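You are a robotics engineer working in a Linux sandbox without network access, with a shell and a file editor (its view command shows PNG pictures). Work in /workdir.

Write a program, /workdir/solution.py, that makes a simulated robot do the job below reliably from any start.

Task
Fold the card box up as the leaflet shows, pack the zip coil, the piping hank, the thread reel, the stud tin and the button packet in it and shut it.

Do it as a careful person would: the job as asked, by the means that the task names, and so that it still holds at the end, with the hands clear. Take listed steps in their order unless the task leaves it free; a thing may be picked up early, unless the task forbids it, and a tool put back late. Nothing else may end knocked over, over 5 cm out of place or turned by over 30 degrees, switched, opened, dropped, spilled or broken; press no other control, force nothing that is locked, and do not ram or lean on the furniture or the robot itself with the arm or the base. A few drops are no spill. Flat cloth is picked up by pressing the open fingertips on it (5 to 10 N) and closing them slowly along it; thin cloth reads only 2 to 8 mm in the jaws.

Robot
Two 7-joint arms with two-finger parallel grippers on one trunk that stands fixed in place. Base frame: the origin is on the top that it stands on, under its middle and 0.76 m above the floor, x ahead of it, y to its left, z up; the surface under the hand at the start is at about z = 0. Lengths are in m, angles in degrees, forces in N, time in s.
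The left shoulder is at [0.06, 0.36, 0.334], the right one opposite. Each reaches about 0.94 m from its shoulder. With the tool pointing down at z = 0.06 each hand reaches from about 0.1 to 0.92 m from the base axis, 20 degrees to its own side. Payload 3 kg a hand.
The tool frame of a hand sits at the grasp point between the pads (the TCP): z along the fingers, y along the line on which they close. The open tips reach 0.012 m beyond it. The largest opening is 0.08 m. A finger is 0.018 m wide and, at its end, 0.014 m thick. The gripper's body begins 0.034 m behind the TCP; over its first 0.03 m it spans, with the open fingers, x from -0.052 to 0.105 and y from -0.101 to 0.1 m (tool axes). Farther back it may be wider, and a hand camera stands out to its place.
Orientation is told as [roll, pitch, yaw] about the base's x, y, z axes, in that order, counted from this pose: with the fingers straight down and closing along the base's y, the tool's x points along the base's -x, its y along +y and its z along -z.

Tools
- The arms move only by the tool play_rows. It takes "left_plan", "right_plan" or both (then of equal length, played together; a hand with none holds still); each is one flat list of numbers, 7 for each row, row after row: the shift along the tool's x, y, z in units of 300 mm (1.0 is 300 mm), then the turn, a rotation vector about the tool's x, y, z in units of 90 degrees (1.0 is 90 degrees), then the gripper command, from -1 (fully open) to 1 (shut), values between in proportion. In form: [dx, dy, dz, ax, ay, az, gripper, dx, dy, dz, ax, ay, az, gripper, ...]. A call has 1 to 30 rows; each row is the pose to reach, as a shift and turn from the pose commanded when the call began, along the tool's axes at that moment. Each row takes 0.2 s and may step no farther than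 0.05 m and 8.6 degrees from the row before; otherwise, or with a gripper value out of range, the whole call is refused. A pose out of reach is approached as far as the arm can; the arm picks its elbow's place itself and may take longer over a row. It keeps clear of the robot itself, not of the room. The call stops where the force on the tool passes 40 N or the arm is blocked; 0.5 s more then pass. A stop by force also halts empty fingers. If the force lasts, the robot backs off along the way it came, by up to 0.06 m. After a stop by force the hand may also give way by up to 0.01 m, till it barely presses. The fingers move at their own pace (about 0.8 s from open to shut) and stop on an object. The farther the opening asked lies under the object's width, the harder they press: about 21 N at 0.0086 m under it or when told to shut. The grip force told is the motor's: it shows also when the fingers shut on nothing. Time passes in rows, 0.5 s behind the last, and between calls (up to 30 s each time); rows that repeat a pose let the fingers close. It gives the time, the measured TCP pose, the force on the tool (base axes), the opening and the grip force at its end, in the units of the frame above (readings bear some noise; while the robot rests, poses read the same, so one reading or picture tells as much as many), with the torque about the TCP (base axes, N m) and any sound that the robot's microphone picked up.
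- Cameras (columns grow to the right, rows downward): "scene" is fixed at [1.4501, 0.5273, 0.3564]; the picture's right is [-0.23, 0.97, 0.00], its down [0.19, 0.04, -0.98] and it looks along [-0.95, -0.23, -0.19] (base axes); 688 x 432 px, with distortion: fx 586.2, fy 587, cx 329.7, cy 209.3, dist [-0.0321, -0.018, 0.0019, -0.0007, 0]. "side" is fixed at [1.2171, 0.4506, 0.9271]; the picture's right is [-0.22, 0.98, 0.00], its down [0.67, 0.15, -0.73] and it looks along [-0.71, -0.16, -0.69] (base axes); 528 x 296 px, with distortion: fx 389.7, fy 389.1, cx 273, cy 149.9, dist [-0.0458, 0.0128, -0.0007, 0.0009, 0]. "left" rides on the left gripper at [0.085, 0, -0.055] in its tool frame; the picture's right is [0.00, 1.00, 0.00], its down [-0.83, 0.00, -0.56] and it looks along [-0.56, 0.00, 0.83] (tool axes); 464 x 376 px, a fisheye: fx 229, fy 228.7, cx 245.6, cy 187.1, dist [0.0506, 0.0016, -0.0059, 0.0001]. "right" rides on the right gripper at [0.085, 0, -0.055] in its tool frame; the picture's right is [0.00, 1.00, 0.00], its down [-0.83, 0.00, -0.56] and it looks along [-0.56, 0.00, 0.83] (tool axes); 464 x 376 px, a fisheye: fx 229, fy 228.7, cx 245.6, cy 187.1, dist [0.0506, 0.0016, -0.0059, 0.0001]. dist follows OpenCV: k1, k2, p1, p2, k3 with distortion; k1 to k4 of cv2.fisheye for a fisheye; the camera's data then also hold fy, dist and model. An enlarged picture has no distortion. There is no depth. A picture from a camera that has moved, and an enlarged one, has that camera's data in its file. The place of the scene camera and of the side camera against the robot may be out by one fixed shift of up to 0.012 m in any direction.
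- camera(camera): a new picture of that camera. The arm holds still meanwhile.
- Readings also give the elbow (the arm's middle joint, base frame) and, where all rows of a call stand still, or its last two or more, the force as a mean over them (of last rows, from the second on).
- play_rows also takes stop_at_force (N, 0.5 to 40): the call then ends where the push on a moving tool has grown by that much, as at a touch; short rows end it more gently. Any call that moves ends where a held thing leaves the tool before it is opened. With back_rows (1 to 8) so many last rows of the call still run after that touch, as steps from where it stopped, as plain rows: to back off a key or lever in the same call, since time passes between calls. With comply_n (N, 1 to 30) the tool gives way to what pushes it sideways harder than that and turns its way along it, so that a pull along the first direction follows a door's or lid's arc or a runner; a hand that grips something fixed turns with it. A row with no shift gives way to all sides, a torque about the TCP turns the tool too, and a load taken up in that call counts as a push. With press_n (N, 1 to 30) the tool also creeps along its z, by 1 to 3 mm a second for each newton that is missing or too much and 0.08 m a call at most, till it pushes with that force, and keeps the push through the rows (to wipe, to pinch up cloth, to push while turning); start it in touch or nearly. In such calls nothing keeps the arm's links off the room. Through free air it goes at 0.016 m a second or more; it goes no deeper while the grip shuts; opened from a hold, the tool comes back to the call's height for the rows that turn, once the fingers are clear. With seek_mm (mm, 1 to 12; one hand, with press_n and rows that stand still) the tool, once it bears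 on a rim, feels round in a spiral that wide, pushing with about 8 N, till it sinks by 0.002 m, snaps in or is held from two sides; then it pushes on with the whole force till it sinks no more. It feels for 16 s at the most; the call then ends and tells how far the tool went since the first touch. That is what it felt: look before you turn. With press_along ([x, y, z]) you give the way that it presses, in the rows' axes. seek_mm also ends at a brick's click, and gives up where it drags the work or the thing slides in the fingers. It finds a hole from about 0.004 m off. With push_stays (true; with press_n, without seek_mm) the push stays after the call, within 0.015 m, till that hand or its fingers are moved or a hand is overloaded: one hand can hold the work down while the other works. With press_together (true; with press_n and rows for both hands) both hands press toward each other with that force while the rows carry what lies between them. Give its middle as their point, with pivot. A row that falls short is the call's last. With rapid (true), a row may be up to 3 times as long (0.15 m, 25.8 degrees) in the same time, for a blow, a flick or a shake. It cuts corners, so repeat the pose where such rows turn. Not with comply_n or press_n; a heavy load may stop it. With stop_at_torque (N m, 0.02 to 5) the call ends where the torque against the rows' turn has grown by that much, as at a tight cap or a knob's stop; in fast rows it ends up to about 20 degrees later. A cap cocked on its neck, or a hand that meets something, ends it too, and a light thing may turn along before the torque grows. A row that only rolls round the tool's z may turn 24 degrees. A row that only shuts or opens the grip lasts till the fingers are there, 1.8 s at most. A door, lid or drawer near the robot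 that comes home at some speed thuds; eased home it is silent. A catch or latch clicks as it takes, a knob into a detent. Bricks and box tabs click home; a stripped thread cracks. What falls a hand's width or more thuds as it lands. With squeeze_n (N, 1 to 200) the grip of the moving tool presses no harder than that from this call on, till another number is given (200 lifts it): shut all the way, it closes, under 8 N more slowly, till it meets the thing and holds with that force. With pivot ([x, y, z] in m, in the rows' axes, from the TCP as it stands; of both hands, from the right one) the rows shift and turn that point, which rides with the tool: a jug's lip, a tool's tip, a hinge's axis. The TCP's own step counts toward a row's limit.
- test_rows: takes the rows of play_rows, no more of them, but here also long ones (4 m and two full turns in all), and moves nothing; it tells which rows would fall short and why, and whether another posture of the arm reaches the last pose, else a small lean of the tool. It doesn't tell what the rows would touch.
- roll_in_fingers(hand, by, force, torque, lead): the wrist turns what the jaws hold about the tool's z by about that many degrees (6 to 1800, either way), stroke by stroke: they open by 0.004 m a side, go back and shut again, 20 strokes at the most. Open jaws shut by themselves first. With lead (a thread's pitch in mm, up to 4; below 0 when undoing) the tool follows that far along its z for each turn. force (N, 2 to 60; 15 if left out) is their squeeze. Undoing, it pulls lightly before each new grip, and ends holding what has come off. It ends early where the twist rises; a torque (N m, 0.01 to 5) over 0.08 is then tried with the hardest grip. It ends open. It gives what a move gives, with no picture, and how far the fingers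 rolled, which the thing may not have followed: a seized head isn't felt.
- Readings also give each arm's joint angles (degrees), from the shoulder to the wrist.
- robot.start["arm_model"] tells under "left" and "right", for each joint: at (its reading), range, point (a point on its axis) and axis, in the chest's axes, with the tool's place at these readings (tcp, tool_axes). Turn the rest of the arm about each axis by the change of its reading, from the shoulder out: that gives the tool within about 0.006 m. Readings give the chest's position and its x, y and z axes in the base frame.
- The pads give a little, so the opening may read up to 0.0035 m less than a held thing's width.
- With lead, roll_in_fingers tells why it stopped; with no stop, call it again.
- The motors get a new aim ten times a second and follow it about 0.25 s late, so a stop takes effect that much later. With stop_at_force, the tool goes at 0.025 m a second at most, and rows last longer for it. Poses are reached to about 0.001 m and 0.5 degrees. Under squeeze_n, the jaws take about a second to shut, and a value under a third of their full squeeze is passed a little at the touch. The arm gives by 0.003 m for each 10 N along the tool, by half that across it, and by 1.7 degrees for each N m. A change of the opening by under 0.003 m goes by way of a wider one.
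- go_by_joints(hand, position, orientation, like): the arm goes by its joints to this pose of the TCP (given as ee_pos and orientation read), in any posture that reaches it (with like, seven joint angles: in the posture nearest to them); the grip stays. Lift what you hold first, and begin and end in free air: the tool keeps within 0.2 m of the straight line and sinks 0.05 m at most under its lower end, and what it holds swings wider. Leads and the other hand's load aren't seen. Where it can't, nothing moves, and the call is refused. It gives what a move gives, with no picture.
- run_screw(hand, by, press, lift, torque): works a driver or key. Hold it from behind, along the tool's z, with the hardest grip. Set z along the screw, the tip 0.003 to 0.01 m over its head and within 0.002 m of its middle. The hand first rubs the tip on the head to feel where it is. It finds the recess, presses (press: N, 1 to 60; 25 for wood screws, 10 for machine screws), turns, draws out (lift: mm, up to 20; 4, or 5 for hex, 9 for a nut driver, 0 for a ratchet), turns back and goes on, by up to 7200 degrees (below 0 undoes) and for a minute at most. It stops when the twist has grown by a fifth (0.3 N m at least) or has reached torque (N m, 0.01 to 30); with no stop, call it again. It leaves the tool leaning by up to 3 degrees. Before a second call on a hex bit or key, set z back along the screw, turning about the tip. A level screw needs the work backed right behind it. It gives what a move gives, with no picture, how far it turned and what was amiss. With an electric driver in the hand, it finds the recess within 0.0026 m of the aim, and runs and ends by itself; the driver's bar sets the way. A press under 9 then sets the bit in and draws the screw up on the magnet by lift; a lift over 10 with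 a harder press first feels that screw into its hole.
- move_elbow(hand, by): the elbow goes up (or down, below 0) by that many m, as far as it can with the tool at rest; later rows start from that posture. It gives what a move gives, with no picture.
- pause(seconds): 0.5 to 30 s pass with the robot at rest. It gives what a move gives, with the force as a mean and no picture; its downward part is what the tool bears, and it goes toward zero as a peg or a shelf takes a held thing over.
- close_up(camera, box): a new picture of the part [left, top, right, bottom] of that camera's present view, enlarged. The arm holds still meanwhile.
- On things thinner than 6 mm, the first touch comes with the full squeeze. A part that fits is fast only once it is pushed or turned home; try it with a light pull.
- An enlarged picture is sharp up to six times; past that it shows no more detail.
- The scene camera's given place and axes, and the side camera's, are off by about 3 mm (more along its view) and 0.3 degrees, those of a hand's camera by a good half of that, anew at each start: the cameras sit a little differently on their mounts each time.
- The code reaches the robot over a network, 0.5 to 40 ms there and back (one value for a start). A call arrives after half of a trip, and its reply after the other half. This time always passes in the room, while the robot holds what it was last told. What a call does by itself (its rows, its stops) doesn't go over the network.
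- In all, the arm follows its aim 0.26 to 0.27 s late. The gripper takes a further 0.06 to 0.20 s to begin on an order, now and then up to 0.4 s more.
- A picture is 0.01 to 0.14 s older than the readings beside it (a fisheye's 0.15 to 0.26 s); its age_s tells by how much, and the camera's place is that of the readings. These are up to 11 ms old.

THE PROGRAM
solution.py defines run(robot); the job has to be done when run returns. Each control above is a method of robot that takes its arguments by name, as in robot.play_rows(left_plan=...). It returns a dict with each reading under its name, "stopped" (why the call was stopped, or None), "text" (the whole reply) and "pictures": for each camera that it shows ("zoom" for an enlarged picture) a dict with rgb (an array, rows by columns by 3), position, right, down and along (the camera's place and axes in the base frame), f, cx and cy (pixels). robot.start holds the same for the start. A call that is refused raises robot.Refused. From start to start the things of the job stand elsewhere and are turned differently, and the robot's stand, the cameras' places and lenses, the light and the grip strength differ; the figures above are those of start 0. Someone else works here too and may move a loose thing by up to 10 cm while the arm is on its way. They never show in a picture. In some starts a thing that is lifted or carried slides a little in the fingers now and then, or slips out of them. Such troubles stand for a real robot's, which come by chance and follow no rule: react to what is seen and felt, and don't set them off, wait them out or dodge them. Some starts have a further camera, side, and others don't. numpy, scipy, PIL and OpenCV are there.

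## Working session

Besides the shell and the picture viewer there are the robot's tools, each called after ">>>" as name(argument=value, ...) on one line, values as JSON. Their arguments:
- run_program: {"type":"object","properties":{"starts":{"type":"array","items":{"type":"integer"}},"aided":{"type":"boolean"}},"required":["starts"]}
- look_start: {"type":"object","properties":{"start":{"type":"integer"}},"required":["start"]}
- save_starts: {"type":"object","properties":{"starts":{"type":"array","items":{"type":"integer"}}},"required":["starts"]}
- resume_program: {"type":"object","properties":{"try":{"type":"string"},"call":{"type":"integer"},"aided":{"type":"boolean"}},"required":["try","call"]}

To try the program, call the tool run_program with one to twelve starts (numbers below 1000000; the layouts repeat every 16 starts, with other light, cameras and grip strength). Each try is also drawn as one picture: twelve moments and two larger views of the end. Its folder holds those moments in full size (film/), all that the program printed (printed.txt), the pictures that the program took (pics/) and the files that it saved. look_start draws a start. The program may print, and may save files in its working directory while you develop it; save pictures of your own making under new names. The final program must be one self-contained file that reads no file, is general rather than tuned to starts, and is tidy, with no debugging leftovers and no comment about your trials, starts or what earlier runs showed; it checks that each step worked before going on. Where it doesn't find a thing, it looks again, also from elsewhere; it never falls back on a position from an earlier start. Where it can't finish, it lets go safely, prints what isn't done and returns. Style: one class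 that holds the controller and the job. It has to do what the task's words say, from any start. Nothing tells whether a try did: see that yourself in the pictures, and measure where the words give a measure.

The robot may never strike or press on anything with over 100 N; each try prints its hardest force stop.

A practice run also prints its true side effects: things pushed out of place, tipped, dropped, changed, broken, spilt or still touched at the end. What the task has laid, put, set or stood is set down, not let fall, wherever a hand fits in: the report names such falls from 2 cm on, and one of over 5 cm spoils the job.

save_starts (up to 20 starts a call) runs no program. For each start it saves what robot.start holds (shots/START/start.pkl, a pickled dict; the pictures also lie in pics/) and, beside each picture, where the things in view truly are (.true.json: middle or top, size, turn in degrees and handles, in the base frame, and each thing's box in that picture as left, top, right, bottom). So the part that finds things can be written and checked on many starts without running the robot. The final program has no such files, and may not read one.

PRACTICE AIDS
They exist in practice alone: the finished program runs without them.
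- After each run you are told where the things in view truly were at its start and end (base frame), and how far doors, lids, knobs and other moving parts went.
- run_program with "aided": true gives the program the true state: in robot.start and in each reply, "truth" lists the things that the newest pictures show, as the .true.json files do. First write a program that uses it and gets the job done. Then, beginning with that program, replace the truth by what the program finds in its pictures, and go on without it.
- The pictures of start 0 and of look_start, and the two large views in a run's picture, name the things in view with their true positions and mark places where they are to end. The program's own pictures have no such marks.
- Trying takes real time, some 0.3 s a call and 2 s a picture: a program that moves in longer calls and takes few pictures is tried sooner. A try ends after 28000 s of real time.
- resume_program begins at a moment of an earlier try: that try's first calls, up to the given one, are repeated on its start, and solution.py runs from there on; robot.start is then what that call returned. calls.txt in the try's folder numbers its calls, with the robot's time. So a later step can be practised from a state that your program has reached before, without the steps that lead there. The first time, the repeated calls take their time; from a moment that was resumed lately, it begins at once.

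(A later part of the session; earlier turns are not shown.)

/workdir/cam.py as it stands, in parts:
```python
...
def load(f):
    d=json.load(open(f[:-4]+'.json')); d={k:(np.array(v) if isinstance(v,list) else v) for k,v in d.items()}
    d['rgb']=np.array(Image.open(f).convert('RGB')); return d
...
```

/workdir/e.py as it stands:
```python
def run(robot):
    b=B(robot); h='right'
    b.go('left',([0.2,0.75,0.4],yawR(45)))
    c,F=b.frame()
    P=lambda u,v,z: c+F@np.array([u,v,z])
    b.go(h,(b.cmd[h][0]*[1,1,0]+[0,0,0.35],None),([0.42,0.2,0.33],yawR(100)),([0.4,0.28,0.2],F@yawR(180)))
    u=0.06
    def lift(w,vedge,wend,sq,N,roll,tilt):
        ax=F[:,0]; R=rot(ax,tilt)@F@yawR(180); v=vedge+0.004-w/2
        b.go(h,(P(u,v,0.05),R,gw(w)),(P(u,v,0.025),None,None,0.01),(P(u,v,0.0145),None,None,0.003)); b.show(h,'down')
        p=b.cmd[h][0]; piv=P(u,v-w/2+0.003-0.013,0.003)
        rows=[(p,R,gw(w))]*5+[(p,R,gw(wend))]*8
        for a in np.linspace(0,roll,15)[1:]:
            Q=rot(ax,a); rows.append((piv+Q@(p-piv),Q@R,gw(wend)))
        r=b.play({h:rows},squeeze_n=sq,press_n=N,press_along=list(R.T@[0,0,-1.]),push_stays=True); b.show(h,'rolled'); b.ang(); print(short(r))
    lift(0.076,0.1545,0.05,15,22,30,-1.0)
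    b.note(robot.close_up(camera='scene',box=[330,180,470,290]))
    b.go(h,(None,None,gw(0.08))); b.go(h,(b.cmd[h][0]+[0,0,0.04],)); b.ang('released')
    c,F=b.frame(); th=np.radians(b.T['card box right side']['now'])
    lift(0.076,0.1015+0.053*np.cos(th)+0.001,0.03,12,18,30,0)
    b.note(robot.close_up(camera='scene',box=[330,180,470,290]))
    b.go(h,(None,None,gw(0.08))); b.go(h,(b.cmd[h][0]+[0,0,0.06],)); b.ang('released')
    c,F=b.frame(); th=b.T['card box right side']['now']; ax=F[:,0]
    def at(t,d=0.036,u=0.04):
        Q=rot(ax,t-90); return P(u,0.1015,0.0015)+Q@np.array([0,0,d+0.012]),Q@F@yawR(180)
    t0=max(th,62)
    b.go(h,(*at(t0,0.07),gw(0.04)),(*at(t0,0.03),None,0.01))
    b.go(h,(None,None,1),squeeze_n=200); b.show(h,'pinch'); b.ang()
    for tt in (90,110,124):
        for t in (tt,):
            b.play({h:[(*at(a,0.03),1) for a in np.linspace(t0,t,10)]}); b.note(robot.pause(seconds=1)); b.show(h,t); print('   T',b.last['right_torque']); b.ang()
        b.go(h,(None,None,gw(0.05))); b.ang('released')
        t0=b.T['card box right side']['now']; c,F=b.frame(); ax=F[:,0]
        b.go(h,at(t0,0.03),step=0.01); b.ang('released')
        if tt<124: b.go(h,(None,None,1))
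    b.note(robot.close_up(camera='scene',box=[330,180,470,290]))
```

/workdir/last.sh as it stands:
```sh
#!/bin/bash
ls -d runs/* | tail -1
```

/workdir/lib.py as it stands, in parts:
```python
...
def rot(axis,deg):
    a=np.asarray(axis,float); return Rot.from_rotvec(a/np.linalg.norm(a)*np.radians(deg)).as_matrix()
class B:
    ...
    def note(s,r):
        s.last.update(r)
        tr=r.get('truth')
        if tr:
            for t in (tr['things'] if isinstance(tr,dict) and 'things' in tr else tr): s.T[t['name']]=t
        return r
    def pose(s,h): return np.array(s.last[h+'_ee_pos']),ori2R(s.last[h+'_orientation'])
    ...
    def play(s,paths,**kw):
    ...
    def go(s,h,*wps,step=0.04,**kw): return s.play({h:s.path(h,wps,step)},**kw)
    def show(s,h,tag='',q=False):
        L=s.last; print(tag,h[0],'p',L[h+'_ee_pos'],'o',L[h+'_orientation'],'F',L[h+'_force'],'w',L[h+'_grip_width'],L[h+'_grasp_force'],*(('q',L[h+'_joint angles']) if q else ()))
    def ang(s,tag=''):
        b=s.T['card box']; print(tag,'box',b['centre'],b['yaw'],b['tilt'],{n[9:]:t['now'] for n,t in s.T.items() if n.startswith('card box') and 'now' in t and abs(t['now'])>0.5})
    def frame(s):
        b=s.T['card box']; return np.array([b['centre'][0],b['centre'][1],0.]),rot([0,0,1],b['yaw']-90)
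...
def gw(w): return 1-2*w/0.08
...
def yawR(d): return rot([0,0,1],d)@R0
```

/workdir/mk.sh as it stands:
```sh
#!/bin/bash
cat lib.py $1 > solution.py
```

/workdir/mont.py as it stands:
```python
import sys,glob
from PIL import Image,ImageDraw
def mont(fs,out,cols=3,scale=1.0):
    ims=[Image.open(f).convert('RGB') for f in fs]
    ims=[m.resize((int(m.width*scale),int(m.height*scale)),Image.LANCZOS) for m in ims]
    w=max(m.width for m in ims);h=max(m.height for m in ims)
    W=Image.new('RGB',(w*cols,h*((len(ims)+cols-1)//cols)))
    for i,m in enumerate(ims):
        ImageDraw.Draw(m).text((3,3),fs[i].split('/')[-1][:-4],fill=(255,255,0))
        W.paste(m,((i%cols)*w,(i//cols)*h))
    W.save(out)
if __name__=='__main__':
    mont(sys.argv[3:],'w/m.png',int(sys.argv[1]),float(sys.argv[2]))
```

View /workdir/w/m.png

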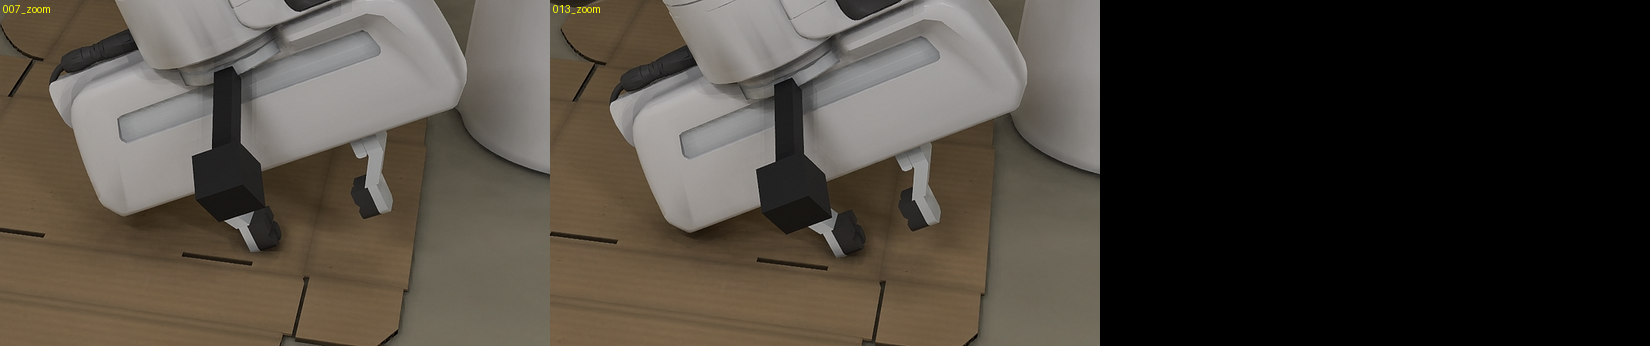

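```bash
cd /workdir; cat >> lib.py <<'E'
def press(b,h,N,k=2500.):
    for i in range(4):
        f=b.last[h+'_force'][2]
        if abs(f-N)<2: break
        b.go(h,(b.cmd[h][0]-[0,0,np.clip((N-f)/k,-0.006,0.006)],),step=0.002)
E
python3 - <<'E'
s=open('e.py').read()
i=s.index("    def lift"); j=s.index("    c,F=b.frame(); th=b.T['card box right side']['now']; ax")
s=s[:i]+'''    def lift(w,vedge,wend,sq,N,roll,tilt):
        ax=F[:,0]; R=rot(ax,tilt)@F@yawR(180); v=vedge+0.004-w/2
        b.go(h,(P(u,v,0.05),R,gw(w)),(P(u,v,0.025),None,None,0.01),(P(u,v,0.0145),None,None,0.003))
        press(b,h,N); b.show(h,'down')
        b.go(h,(None,None,gw(0.052)),squeeze_n=sq); b.show(h,'sq')
        p=b.cmd[h][0]; m=b.pose(h)[0]; w=b.last[h+'_grip_width']; piv=P(u,v-w/2-0.012,0.003); piv=piv+(p-m)*[0,0,1]
        rows=[]
        for a in np.linspace(0,roll,21)[1:]:
            Q=rot(ax,a); rows.append((piv+Q@(p-piv),Q@R,gw(0.052)))
        for i in range(0,20,5):
            r=b.play({h:rows[i:i+5]}); b.show(h,'rolled'); b.ang()
            if r['stopped']: return
        if wend:
            w=b.last[h+'_grip_width']; p,R=b.cmd[h]; yd=R[:,1]*np.sign(R[:,1]@F[:,1]); p=p+[0,0,0.002]
            for ww in np.arange(w-0.008,wend,-0.008):
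                b.go(h,(p-yd*(w-ww)/2,None,gw(ww-0.003)),step=0.0015); b.show(h,'close'); b.ang()
    def free():
        b.go(h,(b.pose(h)[0]*[0,0,1]+b.cmd[h][0]*[1,1,0]+[0,0,0.004],),step=0.004)
        w=b.last[h+'_grip_width'];p,R=b.cmd[h]; yd=R[:,1]*np.sign(R[:,1]@F[:,1])
        b.go(h,(p+yd*(0.08-w)/2,)); b.go(h,(None,None,gw(0.08))); b.go(h,(b.cmd[h][0]+[0,0,0.05],)); b.ang('released')
    lift(0.076,0.1545,None,16,24,32,-1.3)
    free()
    c,F=b.frame(); th=np.radians(b.T['card box right side']['now'])
    if th<0.1: return
    lift(0.076,0.1015+0.053*np.cos(th)+0.001,0.02,12,18,30,0)
    b.note(robot.close_up(camera='scene',box=[330,180,470,290]))
    free()
'''+s[j:]
open('e.py','w').write(s)
E
./mk.sh e.py
```

```text
(no output)
```

>>> run_program(starts=[4], aided=true)

```text
start 4: the program ran to its end; ended at 32 s after 15 calls; force stops 0; side effects: none; picture: runs/015_start4/film.png
truly, at the start (base frame, m): card box middle [0.279, 0.179, 0.002], turned 112.0 degrees; zip coil middle [0.6, 0.366, 0.017], turned -175.0 degrees; card box inside top [0.278, 0.178, 0.003], turned 112.0 degrees; piping hank middle [0.607, 0.276, 0.016], turned -175.0 degrees; thread reel middle [0.527, 0.32, 0.018], turned -175.0 degrees; stud tin middle [0.538, 0.211, 0.015], turned -175.0 degrees; button packet middle [0.615, 0.182, 0.016], turned -175.0 degrees; card box right front ear middle [0.335, 0.34, 0.002], turned to -0.0 degrees (shut 90.0, open 0.0); card box inner wall middle [0.439, 0.245, 0.002], turned to -0.0 degrees (shut 90.0, open 0.0); card box wall top middle [0.412, 0.233, 0.002], turned to -0.0 degrees (shut 90.0, open 0.0); card box front wall middle [0.384, 0.222, 0.002], turned to -0.0 degrees (shut 90.0, open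 0.0); card box right side middle [0.231, 0.297, 0.002], turned to 0.0 degrees (shut 90.0, open 0.0); leaflet middle [0.391, -0.145, 0.133], turned 172.0 degrees; card box left front ear middle [0.432, 0.103, 0.002], turned to -0.0 degrees (shut 90.0, open 0.0); notions tray middle [0.571, 0.274, 0.006], turned -175.0 degrees; iron heat dial middle [0.92, -0.035, 0.087], turned to 0.0 degrees (shut 0.0, open 270.0)
truly, at the end (base frame, m): card box middle [0.279, 0.182, 0.002], turned 113.0 degrees; zip coil middle [0.6, 0.366, 0.017], turned -175.0 degrees; card box inside top [0.277, 0.182, 0.003], turned 113.0 degrees; piping hank middle [0.607, 0.276, 0.016], turned -175.0 degrees; thread reel middle [0.527, 0.32, 0.018], turned -175.0 degrees; stud tin middle [0.538, 0.211, 0.015], turned -175.0 degrees; button packet middle [0.615, 0.182, 0.016], turned -175.0 degrees; card box right front ear middle [0.334, 0.344, 0.003], turned to 0.0 degrees (shut 90.0, open 0.0); card box right side middle [0.23, 0.301, 0.003], turned to 3.0 degrees (shut 90.0, open 0.0); card box front wall middle [0.383, 0.226, 0.002], turned to 0.0 degrees (shut 90.0, open 0.0); card box wall top middle [0.411, 0.237, 0.002], turned to -0.0 degrees (shut 90.0, open 0.0); card box inner wall middle [0.438, 0.249, 0.002], turned to -0.0 degrees (shut 90.0, open 0.0); card box right back ear middle [0.126, 0.257, 0.003], turned to 0.0 degrees (shut 90.0, open 0.0); card box back wall middle [0.174, 0.139, 0.002], turned to -0.0 degrees (shut 90.0, open 0.0); card box left front ear middle [0.432, 0.107, 0.002], turned to 0.0 degrees (shut 90.0, open 0.0); card box left side middle [0.328, 0.064, 0.002], turned to 0.0 degrees (shut 90.0, open 0.0)
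truly, parts that move: card box right front ear turns from 90 (shut) to 0 (open) degrees: -0 at the start, -0 to -0 on the way, 0 at the end; card box inner wall turns from 90 (shut) to 0 (open) degrees: -0 at the start, -0 to -0 on the way, -0 at the end; card box wall top turns from 90 (shut) to 0 (open) degrees: -0 at the start, -0 to -0 on the way, -0 at the end; card box front wall turns from 90 (shut) to 0 (open) degrees: -0 at the start, -0 to -0 on the way, 0 at the end; card box right side turns from 90 (shut) to 0 (open) degrees: 0 at the start, 0 to 10.1 on the way, 3 at the end; card box left front ear turns from 90 (shut) to 0 (open) degrees: -0 at the start, -0 to -0 on the way, 0 at the end; iron heat dial turns from 0 (shut) to 270 (open) degrees: 0 at the start, 0 to 0 on the way, 0 at the end; card box left side turns from 90 (shut) to 0 (open) degrees: 0 at the start, 0 to 0 on the way, 0 at the end
down r p [0.2891, 0.3136, 0.0139] o [1.7, 0.0, -158.1] F [-4.5, -10.1, 23.5] w 0.0768 1.9
sq r p [0.2893, 0.3166, 0.0141] o [1.6, 0.2, -157.8] F [-2.5, 1.9, 18.2] w 0.0651 14.6
rolled r p [0.2899, 0.3146, 0.0185] o [-5.7, 0.4, -157.9] F [-0.9, 1.3, 17.4] w 0.0645 14.6
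 box [0.28, 0.18, 0.002] 112.0 0 {'right side': 10.1}
rolled r p [0.292, 0.3105, 0.0234] o [-13.9, 0.5, -158.2] F [-0.8, -1.6, 16.6] w 0.0557 0.0
 box [0.279, 0.182, 0.002] 113.0 0 {'right side': 2.9}
rolled r p [0.2936, 0.3064, 0.0277] o [-21.9, 0.2, -158.1] F [0.3, -1.5, 15.4] w 0.0512 0.0
 box [0.279, 0.183, 0.002] 113.0 0 {'right side': 3.0}
rolled r p [0.2952, 0.3025, 0.0321] o [-30.3, 0.3, -158.1] F [1.5, -1.3, 15.4] w 0.0508 0.1
 box [0.279, 0.183, 0.002] 113.0 0 {'right side': 3.0}
released box [0.279, 0.182, 0.002] 113.0 0 {'right side': 3.0}
```

```bash
cd /workdir; d=$(./last.sh); head -n -18 $d/printed.txt
```

```text
(no output)
```

```bash
cd /workdir; python3 - <<'E'
s=open('e.py').read()
s=s.replace("""            if r['stopped']: return
""","""            if r['stopped'] or b.last[h+'_grasp_force']<2 and not wend: return
""")
s=s.replace("""    lift(0.076,0.1545,None,16,24,32,-1.3)
    free()
    c,F=b.frame(); th=np.radians(b.T['card box right side']['now'])
    if th<0.1: return
""","""    th=np.radians(b.T['card box right side']['now'])
    for k in range(4):
        lift(0.076,0.1545,None,14,22,32,-1.3)
        free()
        c,F=b.frame(); th=np.radians(b.T['card box right side']['now'])
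        if th>0.2: break
    else: return
""")
s=s.replace("    b.go('left',([0.2,0.75,0.4],yawR(45)))\n","    b.note(robot.camera(camera='side'))\n").replace("    b.go(h,(b.cmd[h][0]*[1,1,0]+[0,0,0.35],None),([0.42,0.2,0.33],yawR(100)),([0.4,0.28,0.2],F@yawR(180)))\n","")
s=s.replace("gw(0.052)","gw(0.045)")
open('e.py','w').write(s)
E
./mk.sh e.py
```

```text
(no output)
```

>>> resume_program(try="runs/015_start4", call=15, aided=true)

```text
start 4: the program crashed; ended at 89 s after 37 calls; force stops 0; side effects: none; picture: runs/016_start4/film.png
truly, at the start (base frame, m): card box middle [0.279, 0.179, 0.002], turned 112.0 degrees; zip coil middle [0.6, 0.366, 0.017], turned -175.0 degrees; card box inside top [0.278, 0.178, 0.003], turned 112.0 degrees; piping hank middle [0.607, 0.276, 0.016], turned -175.0 degrees; thread reel middle [0.527, 0.32, 0.018], turned -175.0 degrees; stud tin middle [0.538, 0.211, 0.015], turned -175.0 degrees; button packet middle [0.615, 0.182, 0.016], turned -175.0 degrees; card box right front ear middle [0.335, 0.34, 0.002], turned to -0.0 degrees (shut 90.0, open 0.0); card box inner wall middle [0.439, 0.245, 0.002], turned to -0.0 degrees (shut 90.0, open 0.0); card box wall top middle [0.412, 0.233, 0.002], turned to -0.0 degrees (shut 90.0, open 0.0); card box front wall middle [0.384, 0.222, 0.002], turned to -0.0 degrees (shut 90.0, open 0.0); card box right side middle [0.231, 0.297, 0.002], turned to 0.0 degrees (shut 90.0, open 0.0); leaflet middle [0.391, -0.145, 0.133], turned 172.0 degrees; card box left front ear middle [0.432, 0.103, 0.002], turned to -0.0 degrees (shut 90.0, open 0.0); notions tray middle [0.571, 0.274, 0.006], turned -175.0 degrees; iron heat dial middle [0.92,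 -0.035, 0.087], turned to 0.0 degrees (shut 0.0, open 270.0)
truly, at the end (base frame, m): card box middle [0.282, 0.168, 0.002], turned 111.0 degrees; zip coil middle [0.6, 0.366, 0.017], turned -175.0 degrees; card box inside top [0.281, 0.168, 0.003], turned 111.0 degrees; piping hank middle [0.607, 0.276, 0.016], turned -175.0 degrees; thread reel middle [0.527, 0.32, 0.018], turned -175.0 degrees; stud tin middle [0.538, 0.211, 0.015], turned -175.0 degrees; button packet middle [0.615, 0.182, 0.016], turned -175.0 degrees; card box right side middle [0.236, 0.286, 0.011], turned to 20.3 degrees (shut 90.0, open 0.0); card box right front ear middle [0.341, 0.327, 0.011], turned to 0.0 degrees (shut 90.0, open 0.0); card box front wall middle [0.388, 0.209, 0.002], turned to 0.1 degrees (shut 90.0, open 0.0); card box right back ear middle [0.132, 0.245, 0.011], turned to 0.0 degrees (shut 90.0, open 0.0); card box wall top middle [0.416, 0.22, 0.002], turned to -0.0 degrees (shut 90.0, open 0.0); card box inner wall middle [0.443, 0.231, 0.002], turned to -0.0 degrees (shut 90.0, open 0.0); card box back wall middle [0.177, 0.127, 0.002], turned to -0.0 degrees (shut 90.0, open 0.0); card box left side middle [0.328, 0.049, 0.002], turned to -0.0 degrees (shut 90.0, open 0.0); card box left front ear middle [0.433, 0.09, 0.002], turned to 0.0 degrees (shut 90.0, open 0.0)
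truly, parts that move: card box right front ear turns from 90 (shut) to 0 (open) degrees: -0 at the start, -0 to -0 on the way, 0 at the end; card box inner wall turns from 90 (shut) to 0 (open) degrees: -0 at the start, -0 to -0 on the way, -0 at the end; card box wall top turns from 90 (shut) to 0 (open) degrees: -0 at the start, -0 to -0 on the way, -0 at the end; card box front wall turns from 90 (shut) to 0 (open) degrees: -0 at the start, -0 to 0.2 on the way, 0.1 at the end; card box right side turns from 90 (shut) to 0 (open) degrees: 0 at the start, 0 to 45.7 on the way, 20.3 at the end; card box left front ear turns from 90 (shut) to 0 (open) degrees: -0 at the start, -0 to -0 on the way, 0 at the end; iron heat dial turns from 0 (shut) to 270 (open) degrees: 0 at the start, 0 to 0 on the way, 0 at the end; card box left side turns from 90 (shut) to 0 (open) degrees: 0 at the start, 0 to 0 on the way, -0 at the end
 o [-14.1, 0.3, -157.9] F [0.9, 1.6, 12.3] w 0.0627 9.1
 box [0.28, 0.184, 0.002] 112.0 0 {'right side': 36.3}
rolled r p [0.293, 0.3109, 0.0291] o [-22.4, 0.4, -157.9] F [-1.0, 5.1, 11.6] w 0.05 0.1
 box [0.28, 0.179, 0.002] 112.0 0 {'right side': 41.4}
rolled r p [0.2942, 0.306, 0.0312] o [-29.7, 0.3, -157.8] F [-0.2, 0.7, 10.2] w 0.0457 1.7
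 box [0.281, 0.175, 0.002] 112.0 0 {'right side': 45.7}
close r p [0.2957, 0.302, 0.029] o [-30.0, 0.3, -157.8] F [-1.5, 2.6, 6.3] w 0.0341 0.0
 box [0.282, 0.17, 0.002] 111.0 0 {'right side': 20.3}
close r p [0.2967, 0.299, 0.0268] o [-30.0, 0.2, -157.8] F [-2.4, 1.1, 6.4] w 0.0255 0.1
 box [0.282, 0.17, 0.002] 111.0 0 {'right side': 20.3}
close r p [0.2982, 0.2957, 0.0247] o [-30.1, 0.3, -157.9] F [-0.8, 2.1, 5.4] w 0.0184 0.1
 box [0.282, 0.17, 0.002] 111.0 0 {'right side': 20.3}
released box [0.282, 0.168, 0.002] 111.0 0 {'right side': 20.3}
!! right hand out of reach, approached as far as the arm can: row 5 (row 5: the arm would meet the other arm; short by 0.002 m and 4.0 degrees)
pinch r p [0.2779, 0.3149, 0.0812] o [2.5, -0.2, -158.4] F [-0.3, -0.5, 0.3] w 0.0 24.3
 box [0.282, 0.168, 0.002] 111.0 0 {'right side': 20.3}
90 r p [0.2856, 0.2965, 0.0763] o [-25.5, 0.0, -158.4] F [-0.7, 0.3, -0.2] w 0.0 24.2
   T [0.0, 0.02, 0.0]
 box [0.282, 0.168, 0.002] 111.0 0 {'right side': 20.3}
released box [0.282, 0.168, 0.002] 111.0 0 {'right side': 20.3}
!! right hand out of reach, approached as far as the arm can: row 5 (row 5: the arm would meet the other arm; short by 0.006 m and 10.0 degrees)
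released box [0.282, 0.168, 0.002] 111.0 0 {'right side': 20.3}
Traceback (most recent call last):
  File "solution.py", line 115, in run
    b.play({h:[(*at(a,0.03),1) for a in np.linspace(t0,t,10)]}); b.note(robot.pause(seconds=1)); b.show(h,t); print('   T',b.last['right_torque']); b.ang()
    ~~~~~~^^^^^^^^^^^^^^^^^^^^^^^^^^^^^^^^^^^^^^^^^^^^^^^^^^^^^
  File "solution.py", line 31, in play
    r=s.note(s.r.play_rows(**a,**kw))
             ~~~~~~~~~~~~~^^^^^^^^^^
Refused: row 2 steps farther than a row can; nothing moved
```

```bash
cd /workdir; d=$(./last.sh); head -n -20 $d/printed.txt
```

```text
down r p [0.2868, 0.3176, 0.0139] o [1.7, 0.3, -156.7] F [-2.4, -6.3, 20.6] w 0.0764 1.0
sq r p [0.2874, 0.3188, 0.014] o [1.6, 0.4, -156.6] F [-1.7, 0.8, 18.6] w 0.0667 12.5
rolled r p [0.2882, 0.3171, 0.0188] o [-5.8, 0.5, -156.6] F [-1.7, 1.9, 15.6] w 0.0663 13.9
 box [0.279, 0.185, 0.002] 113.0 0 {'right side': 13.2}
rolled r p [0.2893, 0.3143, 0.0249] o [-13.9, 0.7, -156.7] F [-2.4, 3.4, 17.0] w 0.0651 13.7
 box [0.279, 0.185, 0.002] 113.0 0 {'right side': 25.3}
rolled r p [0.2915, 0.3096, 0.027] o [-22.2, 0.3, -156.7] F [-0.7, -2.8, 11.1] w 0.0449 0.0
 box [0.28, 0.182, 0.002] 112.0 0 {'right side': 13.1}
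released box [0.279, 0.182, 0.002] 112.0 0 {'right side': 13.1}
down r p [0.2897, 0.3168, 0.0144] o [1.0, 0.2, -158.0] F [-4.2, -4.6, 18.5] w 0.0764 1.3
sq r p [0.291, 0.317, 0.0143] o [1.2, 0.2, -158.0] F [-1.3, -4.2, 18.6] w 0.069 9.9
rolled r p [0.2918, 0.3151, 0.0192] o [-6.3, 0.3, -157.9] F [0.7, -1.3, 15.8] w 0.0669 10.6
 box [0.28, 0.184, 0.002] 112.0 0 {'right side': 23.9}
rolled r p [0.2927, 0.3128, 0.0253] o [-14.1, 0.3, -157.9] F [0.9, 1.6, 12.3] w 0.0627 9.1
 box [0.28, 0.184, 0.002] 112.0 0 {'right side': 36.3}
rolled r p [0.293, 0.3109, 0.0291] o [-22.4, 0.4, -157.9] F [-1.0, 5.1, 11.6] w 0.05 0.1
 box [0.28, 0.179, 0.002] 112.0 0 {'right side': 41.4}
rolled r p [0.2942, 0.306, 0.0312] o [-29.7, 0.3, -157.8] F [-0.2, 0.7, 10.2] w 0.0457 1.7
 box [0.281, 0.175, 0.002] 112.0 0 {'right side': 45.7}
close r p [0.2957, 0.302, 0.029] o [-30.0, 0.3, -157.8] F [-1.5, 2.6, 6.3] w 0.0341 0.0
 box [0.282, 0.17, 0.002] 111.0 0 {'right side': 20.3}
close r p [0.2967, 0.299, 0.0268] o [-30.0, 0.2, -157.8] F [-2.4, 1.1, 6.4] w 0.0255 0.1
 box [0.282, 0.17, 0.002] 111.0 0 {'right side': 20.3}
close r p [0.2982, 0.2957, 0.0247] o [-30.1, 0.3, -157.9] F [-0.8, 2.1, 5.4] w 0.0184 0.1
 box [0.282, 0.17, 0.002] 111.0 0 {'right side': 20.3}
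released box [0.282, 0.168, 0.002] 111.0 0 {'right side': 20.3}
!! right hand out of reach, approached as far as the arm can: row 5 (row 5: the arm would meet the other arm; short by 0.002 m and 4.0 degrees)
pinch r p [0.2779, 0.3149, 0.0812] o [2.5, -0.2, -158.4] F [-0.3, -0.5, 0.3] w 0.0 24.3
 box [0.282, 0.168, 0.002] 111.0 0 {'right side': 20.3}
90 r p [0.2856, 0.2965, 0.0763] o [-25.5, 0.0, -158.4] F [-0.7, 0.3, -0.2] w 0.0 24.2
   T [0.0, 0.02, 0.0]
 box [0.282, 0.168, 0.002] 111.0 0 {'right side': 20.3}
```

```bash
cd /workdir; cat runs/016_start4/calls.txt | sed -n '28,40p' | tr '\n' ';'
cat > e.py <<'E'
def run(robot):
    b=B(robot); h='right'
    b.note(robot.camera(camera='side')); b.ang()
    c,F=b.frame()
    P=lambda u,v,z: c+F@np.array([u,v,z])
    u=0.07
    def ang(): return b.T['card box right side']['now']
    def lift(w,vedge,wend,sq,N,roll,tilt):
        ax=F[:,0]; R=rot(ax,tilt)@F@yawR(180); v=vedge+0.004-w/2
        b.go(h,(P(u,v,0.07),R,gw(w)),(P(u,v,0.025),None,None,0.01),(P(u,v,0.0148),None,None,0.003))
        p=b.cmd[h][0]; piv=P(u,v-w/2+0.003-0.013,0.003)
        rows=[(p,R,gw(w))]*4+[(p,R,gw(wend))]*6
        for a in np.linspace(0,roll,21)[1:]:
            Q=rot(ax,a); rows.append((piv+Q@(p-piv),Q@R,gw(wend)))
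        r=b.play({h:rows},squeeze_n=sq,press_n=N,press_along=list(R.T@[0,0,-1.])); b.show(h,'rolled'); b.ang()
    def free():
        b.go(h,(b.pose(h)[0]+[0,0,0.004],),step=0.004)
        w=b.last[h+'_grip_width'];p,R=b.cmd[h]; yd=R[:,1]*np.sign(R[:,1]@F[:,1])
        b.go(h,(p+yd*(0.07-w)/2,)); b.go(h,(None,None,gw(0.07))); b.go(h,(b.cmd[h][0]+[0,0,0.05],)); b.ang('released')
    th=np.radians(ang())
    lift(0.078,0.1015+0.053*np.cos(th)+0.001,0.035,10,22,33,0)
    b.note(robot.close_up(camera='scene',box=[330,180,470,290]))
    free()
    c,F=b.frame(); th=ang(); ax=F[:,0]
    if th<33: return
    def at(t,d=0.036,u=0.06):
        Q=rot(ax,t-90); return P(u,0.1015,0.0015)+Q@np.array([0,0,d+0.012]),Q@F@yawR(180)
    t0=max(th,70)
    p,R=at(t0); p=at(th,0.026)[0]
    b.go(h,(p+[0,0,0.04],R,gw(0.05)),(p,None,None,0.01))
    b.go(h,(None,None,1),squeeze_n=200); b.show(h,'pinch'); b.ang()
    for tt in (90,105,120):
        b.go(h,*[at(a,0.028) for a in np.linspace(t0,tt,10)],step=0.005); b.note(robot.pause(seconds=1)); b.show(h,tt); print('   T',b.last['right_torque']); b.ang(); t0=tt
    b.note(robot.close_up(camera='scene',box=[330,180,470,290]))
    for tt in (110,100,90):
        b.go(h,*[at(a,0.028) for a in np.linspace(t0,tt,4)],step=0.005); b.note(robot.pause(seconds=1)); b.show(h,tt); print('   T',b.last['right_torque']); b.ang(); t0=tt
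    b.go(h,(None,None,gw(0.04))); b.ang('released');b.note(robot.pause(seconds=1)); b.show(h);print('   T',b.last['right_torque'])
E
./mk.sh e.py
```

```text
28 55.3 s play_rows;29 56.4 s play_rows;30 57.2 s play_rows;31 57.9 s play_rows;32 63.4 s play_rows;33 65.5 s play_rows;34 67.2 s play_rows;35 68.8 s play_rows;36 70.3 s play_rows;37 71.5 s play_rows;38 72.6 s play_rows;39 73.7 s play_rows;40 73.7 s close_up;
```

>>> resume_program(try="runs/016_start4", call=44, aided=true)

```text
start 4: the program ran to its end; ended at 124 s after 25 calls; force stops 0; side effects: none; picture: runs/017_start4/film.png
truly, at the start (base frame, m): card box middle [0.279, 0.179, 0.002], turned 112.0 degrees; zip coil middle [0.6, 0.366, 0.017], turned -175.0 degrees; card box inside top [0.278, 0.178, 0.003], turned 112.0 degrees; piping hank middle [0.607, 0.276, 0.016], turned -175.0 degrees; thread reel middle [0.527, 0.32, 0.018], turned -175.0 degrees; stud tin middle [0.538, 0.211, 0.015], turned -175.0 degrees; button packet middle [0.615, 0.182, 0.016], turned -175.0 degrees; card box right front ear middle [0.335, 0.34, 0.002], turned to -0.0 degrees (shut 90.0, open 0.0); card box inner wall middle [0.439, 0.245, 0.002], turned to -0.0 degrees (shut 90.0, open 0.0); card box wall top middle [0.412, 0.233, 0.002], turned to -0.0 degrees (shut 90.0, open 0.0); card box front wall middle [0.384, 0.222, 0.002], turned to -0.0 degrees (shut 90.0, open 0.0); card box right side middle [0.231, 0.297, 0.002], turned to 0.0 degrees (shut 90.0, open 0.0); leaflet middle [0.391, -0.145, 0.133], turned 172.0 degrees; card box left front ear middle [0.432, 0.103, 0.002], turned to -0.0 degrees (shut 90.0, open 0.0); notions tray middle [0.571, 0.274, 0.006], turned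 -175.0 degrees; iron heat dial middle [0.92, -0.035, 0.087], turned to 0.0 degrees (shut 0.0, open 270.0)
truly, at the end (base frame, m): card box middle [0.283, 0.168, 0.002], turned 108.0 degrees; zip coil middle [0.6, 0.366, 0.017], turned -175.0 degrees; card box inside top [0.281, 0.168, 0.003], turned 108.0 degrees; piping hank middle [0.607, 0.277, 0.016], turned -175.0 degrees; thread reel middle [0.527, 0.32, 0.018], turned -175.0 degrees; stud tin middle [0.538, 0.211, 0.015], turned -175.0 degrees; button packet middle [0.615, 0.182, 0.016], turned -175.0 degrees; card box right side middle [0.244, 0.286, 0.017], turned to 34.5 degrees (shut 90.0, open 0.0); card box right front ear middle [0.351, 0.321, 0.017], turned to 0.0 degrees (shut 90.0, open 0.0); card box front wall middle [0.391, 0.204, 0.002], turned to -0.0 degrees (shut 90.0, open 0.0); card box wall top middle [0.419, 0.213, 0.002], turned to -0.0 degrees (shut 90.0, open 0.0); card box inner wall middle [0.447, 0.223, 0.002], turned to -0.0 degrees (shut 90.0, open 0.0); card box right back ear middle [0.137, 0.25, 0.017], turned to 0.0 degrees (shut 90.0, open 0.0); card box back wall middle [0.176, 0.133, 0.002], turned to 0.0 degrees (shut 90.0, open 0.0); card box left side middle [0.323, 0.047, 0.002], turned to -0.0 degrees (shut 90.0, open 0.0); card box left front ear middle [0.43, 0.082, 0.002], turned to 0.1 degrees (shut 90.0, open 0.0)
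truly, parts that move: card box right front ear turns from 90 (shut) to 0 (open) degrees: -0 at the start, -0 to -0 on the way, 0 at the end; card box inner wall turns from 90 (shut) to 0 (open) degrees: -0 at the start, -0 to -0 on the way, -0 at the end; card box wall top turns from 90 (shut) to 0 (open) degrees: -0 at the start, -0 to -0 on the way, -0 at the end; card box front wall turns from 90 (shut) to 0 (open) degrees: -0 at the start, -0 to 0.2 on the way, -0 at the end; card box right side turns from 90 (shut) to 0 (open) degrees: 0 at the start, 0 to 74.6 on the way, 34.5 at the end; card box left front ear turns from 90 (shut) to 0 (open) degrees: -0 at the start, -0 to 0.1 on the way, 0.1 at the end; iron heat dial turns from 0 (shut) to 270 (open) degrees: 0 at the start, 0 to 0 on the way, 0 at the end; card box right back ear turns from 90 (shut) to 0 (open) degrees: 0 at the start, 0 to 0 on the way, 0 at the end
 box [0.282, 0.168, 0.002] 111.0 0 {'right side': 20.3}
rolled r p [0.3108, 0.2909, 0.0347] o [-32.8, 0.3, -159.1] F [0.2, 2.3, 14.7] w 0.0502 5.8
 box [0.281, 0.174, 0.002] 111.0 0 {'right side': 74.6}
released box [0.284, 0.155, 0.002] 109.0 0 {'right side': 34.6}
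STOP stopped in row 1 (right hand): the arm was blocked (forearm on something outside); the com
pinch r p [0.3076, 0.3023, 0.0931] o [-32.8, 0.5, -159.0] F [0.5, 0.3, 0.2] w 0.0 21.4
 box [0.283, 0.168, 0.002] 108.0 0 {'right side': 34.5}
90 r p [0.3068, 0.2692, 0.0406] o [0.0, -0.4, -161.1] F [1.5, 0.8, 0.0] w 0.0 21.5
   T [0.03, 0.03, -0.01]
 box [0.283, 0.168, 0.002] 108.0 0 {'right side': 34.5}
105 r p [0.31, 0.2598, 0.0391] o [-14.8, -0.6, -161.0] F [-0.2, -0.1, -0.7] w 0.0 21.3
   T [0.01, -0.03, -0.03]
 box [0.283, 0.168, 0.002] 108.0 0 {'right side': 34.5}
120 r p [0.3147, 0.2516, 0.0391] o [-29.9, -0.2, -160.9] F [-0.2, 0.1, -0.7] w 0.0 21.2
   T [0.01, 0.02, 0.0]
 box [0.283, 0.168, 0.002] 108.0 0 {'right side': 34.5}
110 r p [0.3117, 0.2564, 0.0377] o [-19.8, -0.3, -161.0] F [1.1, 0.1, 1.6] w 0.0 21.4
   T [0.0, 0.0, -0.02]
 box [0.283, 0.168, 0.002] 108.0 0 {'right side': 34.5}
100 r p [0.31, 0.263, 0.0395] o [-9.8, -0.7, -161.1] F [-0.1, 1.0, -0.1] w 0.0 21.8
   T [0.02, 0.0, -0.03]
 box [0.283, 0.168, 0.002] 108.0 0 {'right side': 34.5}
90 r p [0.3076, 0.269, 0.0399] o [0.0, -0.4, -161.2] F [-0.9, 0.8, -0.3] w 0.0 22.0
   T [0.02, 0.0, -0.02]
 box [0.283, 0.168, 0.002] 108.0 0 {'right side': 34.5}
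released box [0.283, 0.168, 0.002] 108.0 0 {'right side': 34.5}
 r p [0.3076, 0.269, 0.0398] o [0.0, -0.4, -161.2] F [-0.7, -0.5, -0.8] w 0.0398 0.1
   T [0.02, 0.02, -0.03]
```

```bash
cd /workdir; d=$(./last.sh); head -n 12 $d/printed.txt; python3 mont.py 3 0.8 $(ls $d/pics/*zoom.png | tail -2)
```

```text
 box [0.282, 0.168, 0.002] 111.0 0 {'right side': 20.3}
rolled r p [0.3108, 0.2909, 0.0347] o [-32.8, 0.3, -159.1] F [0.2, 2.3, 14.7] w 0.0502 5.8
 box [0.281, 0.174, 0.002] 111.0 0 {'right side': 74.6}
released box [0.284, 0.155, 0.002] 109.0 0 {'right side': 34.6}
STOP stopped in row 1 (right hand): the arm was blocked (forearm on something outside); the com
pinch r p [0.3076, 0.3023, 0.0931] o [-32.8, 0.5, -159.0] F [0.5, 0.3, 0.2] w 0.0 21.4
 box [0.283, 0.168, 0.002] 108.0 0 {'right side': 34.5}
90 r p [0.3068, 0.2692, 0.0406] o [0.0, -0.4, -161.1] F [1.5, 0.8, 0.0] w 0.0 21.5
   T [0.03, 0.03, -0.01]
 box [0.283, 0.168, 0.002] 108.0 0 {'right side': 34.5}
105 r p [0.31, 0.2598, 0.0391] o [-14.8, -0.6, -161.0] F [-0.2, -0.1, -0.7] w 0.0 21.3
   T [0.01, -0.03, -0.03]
```

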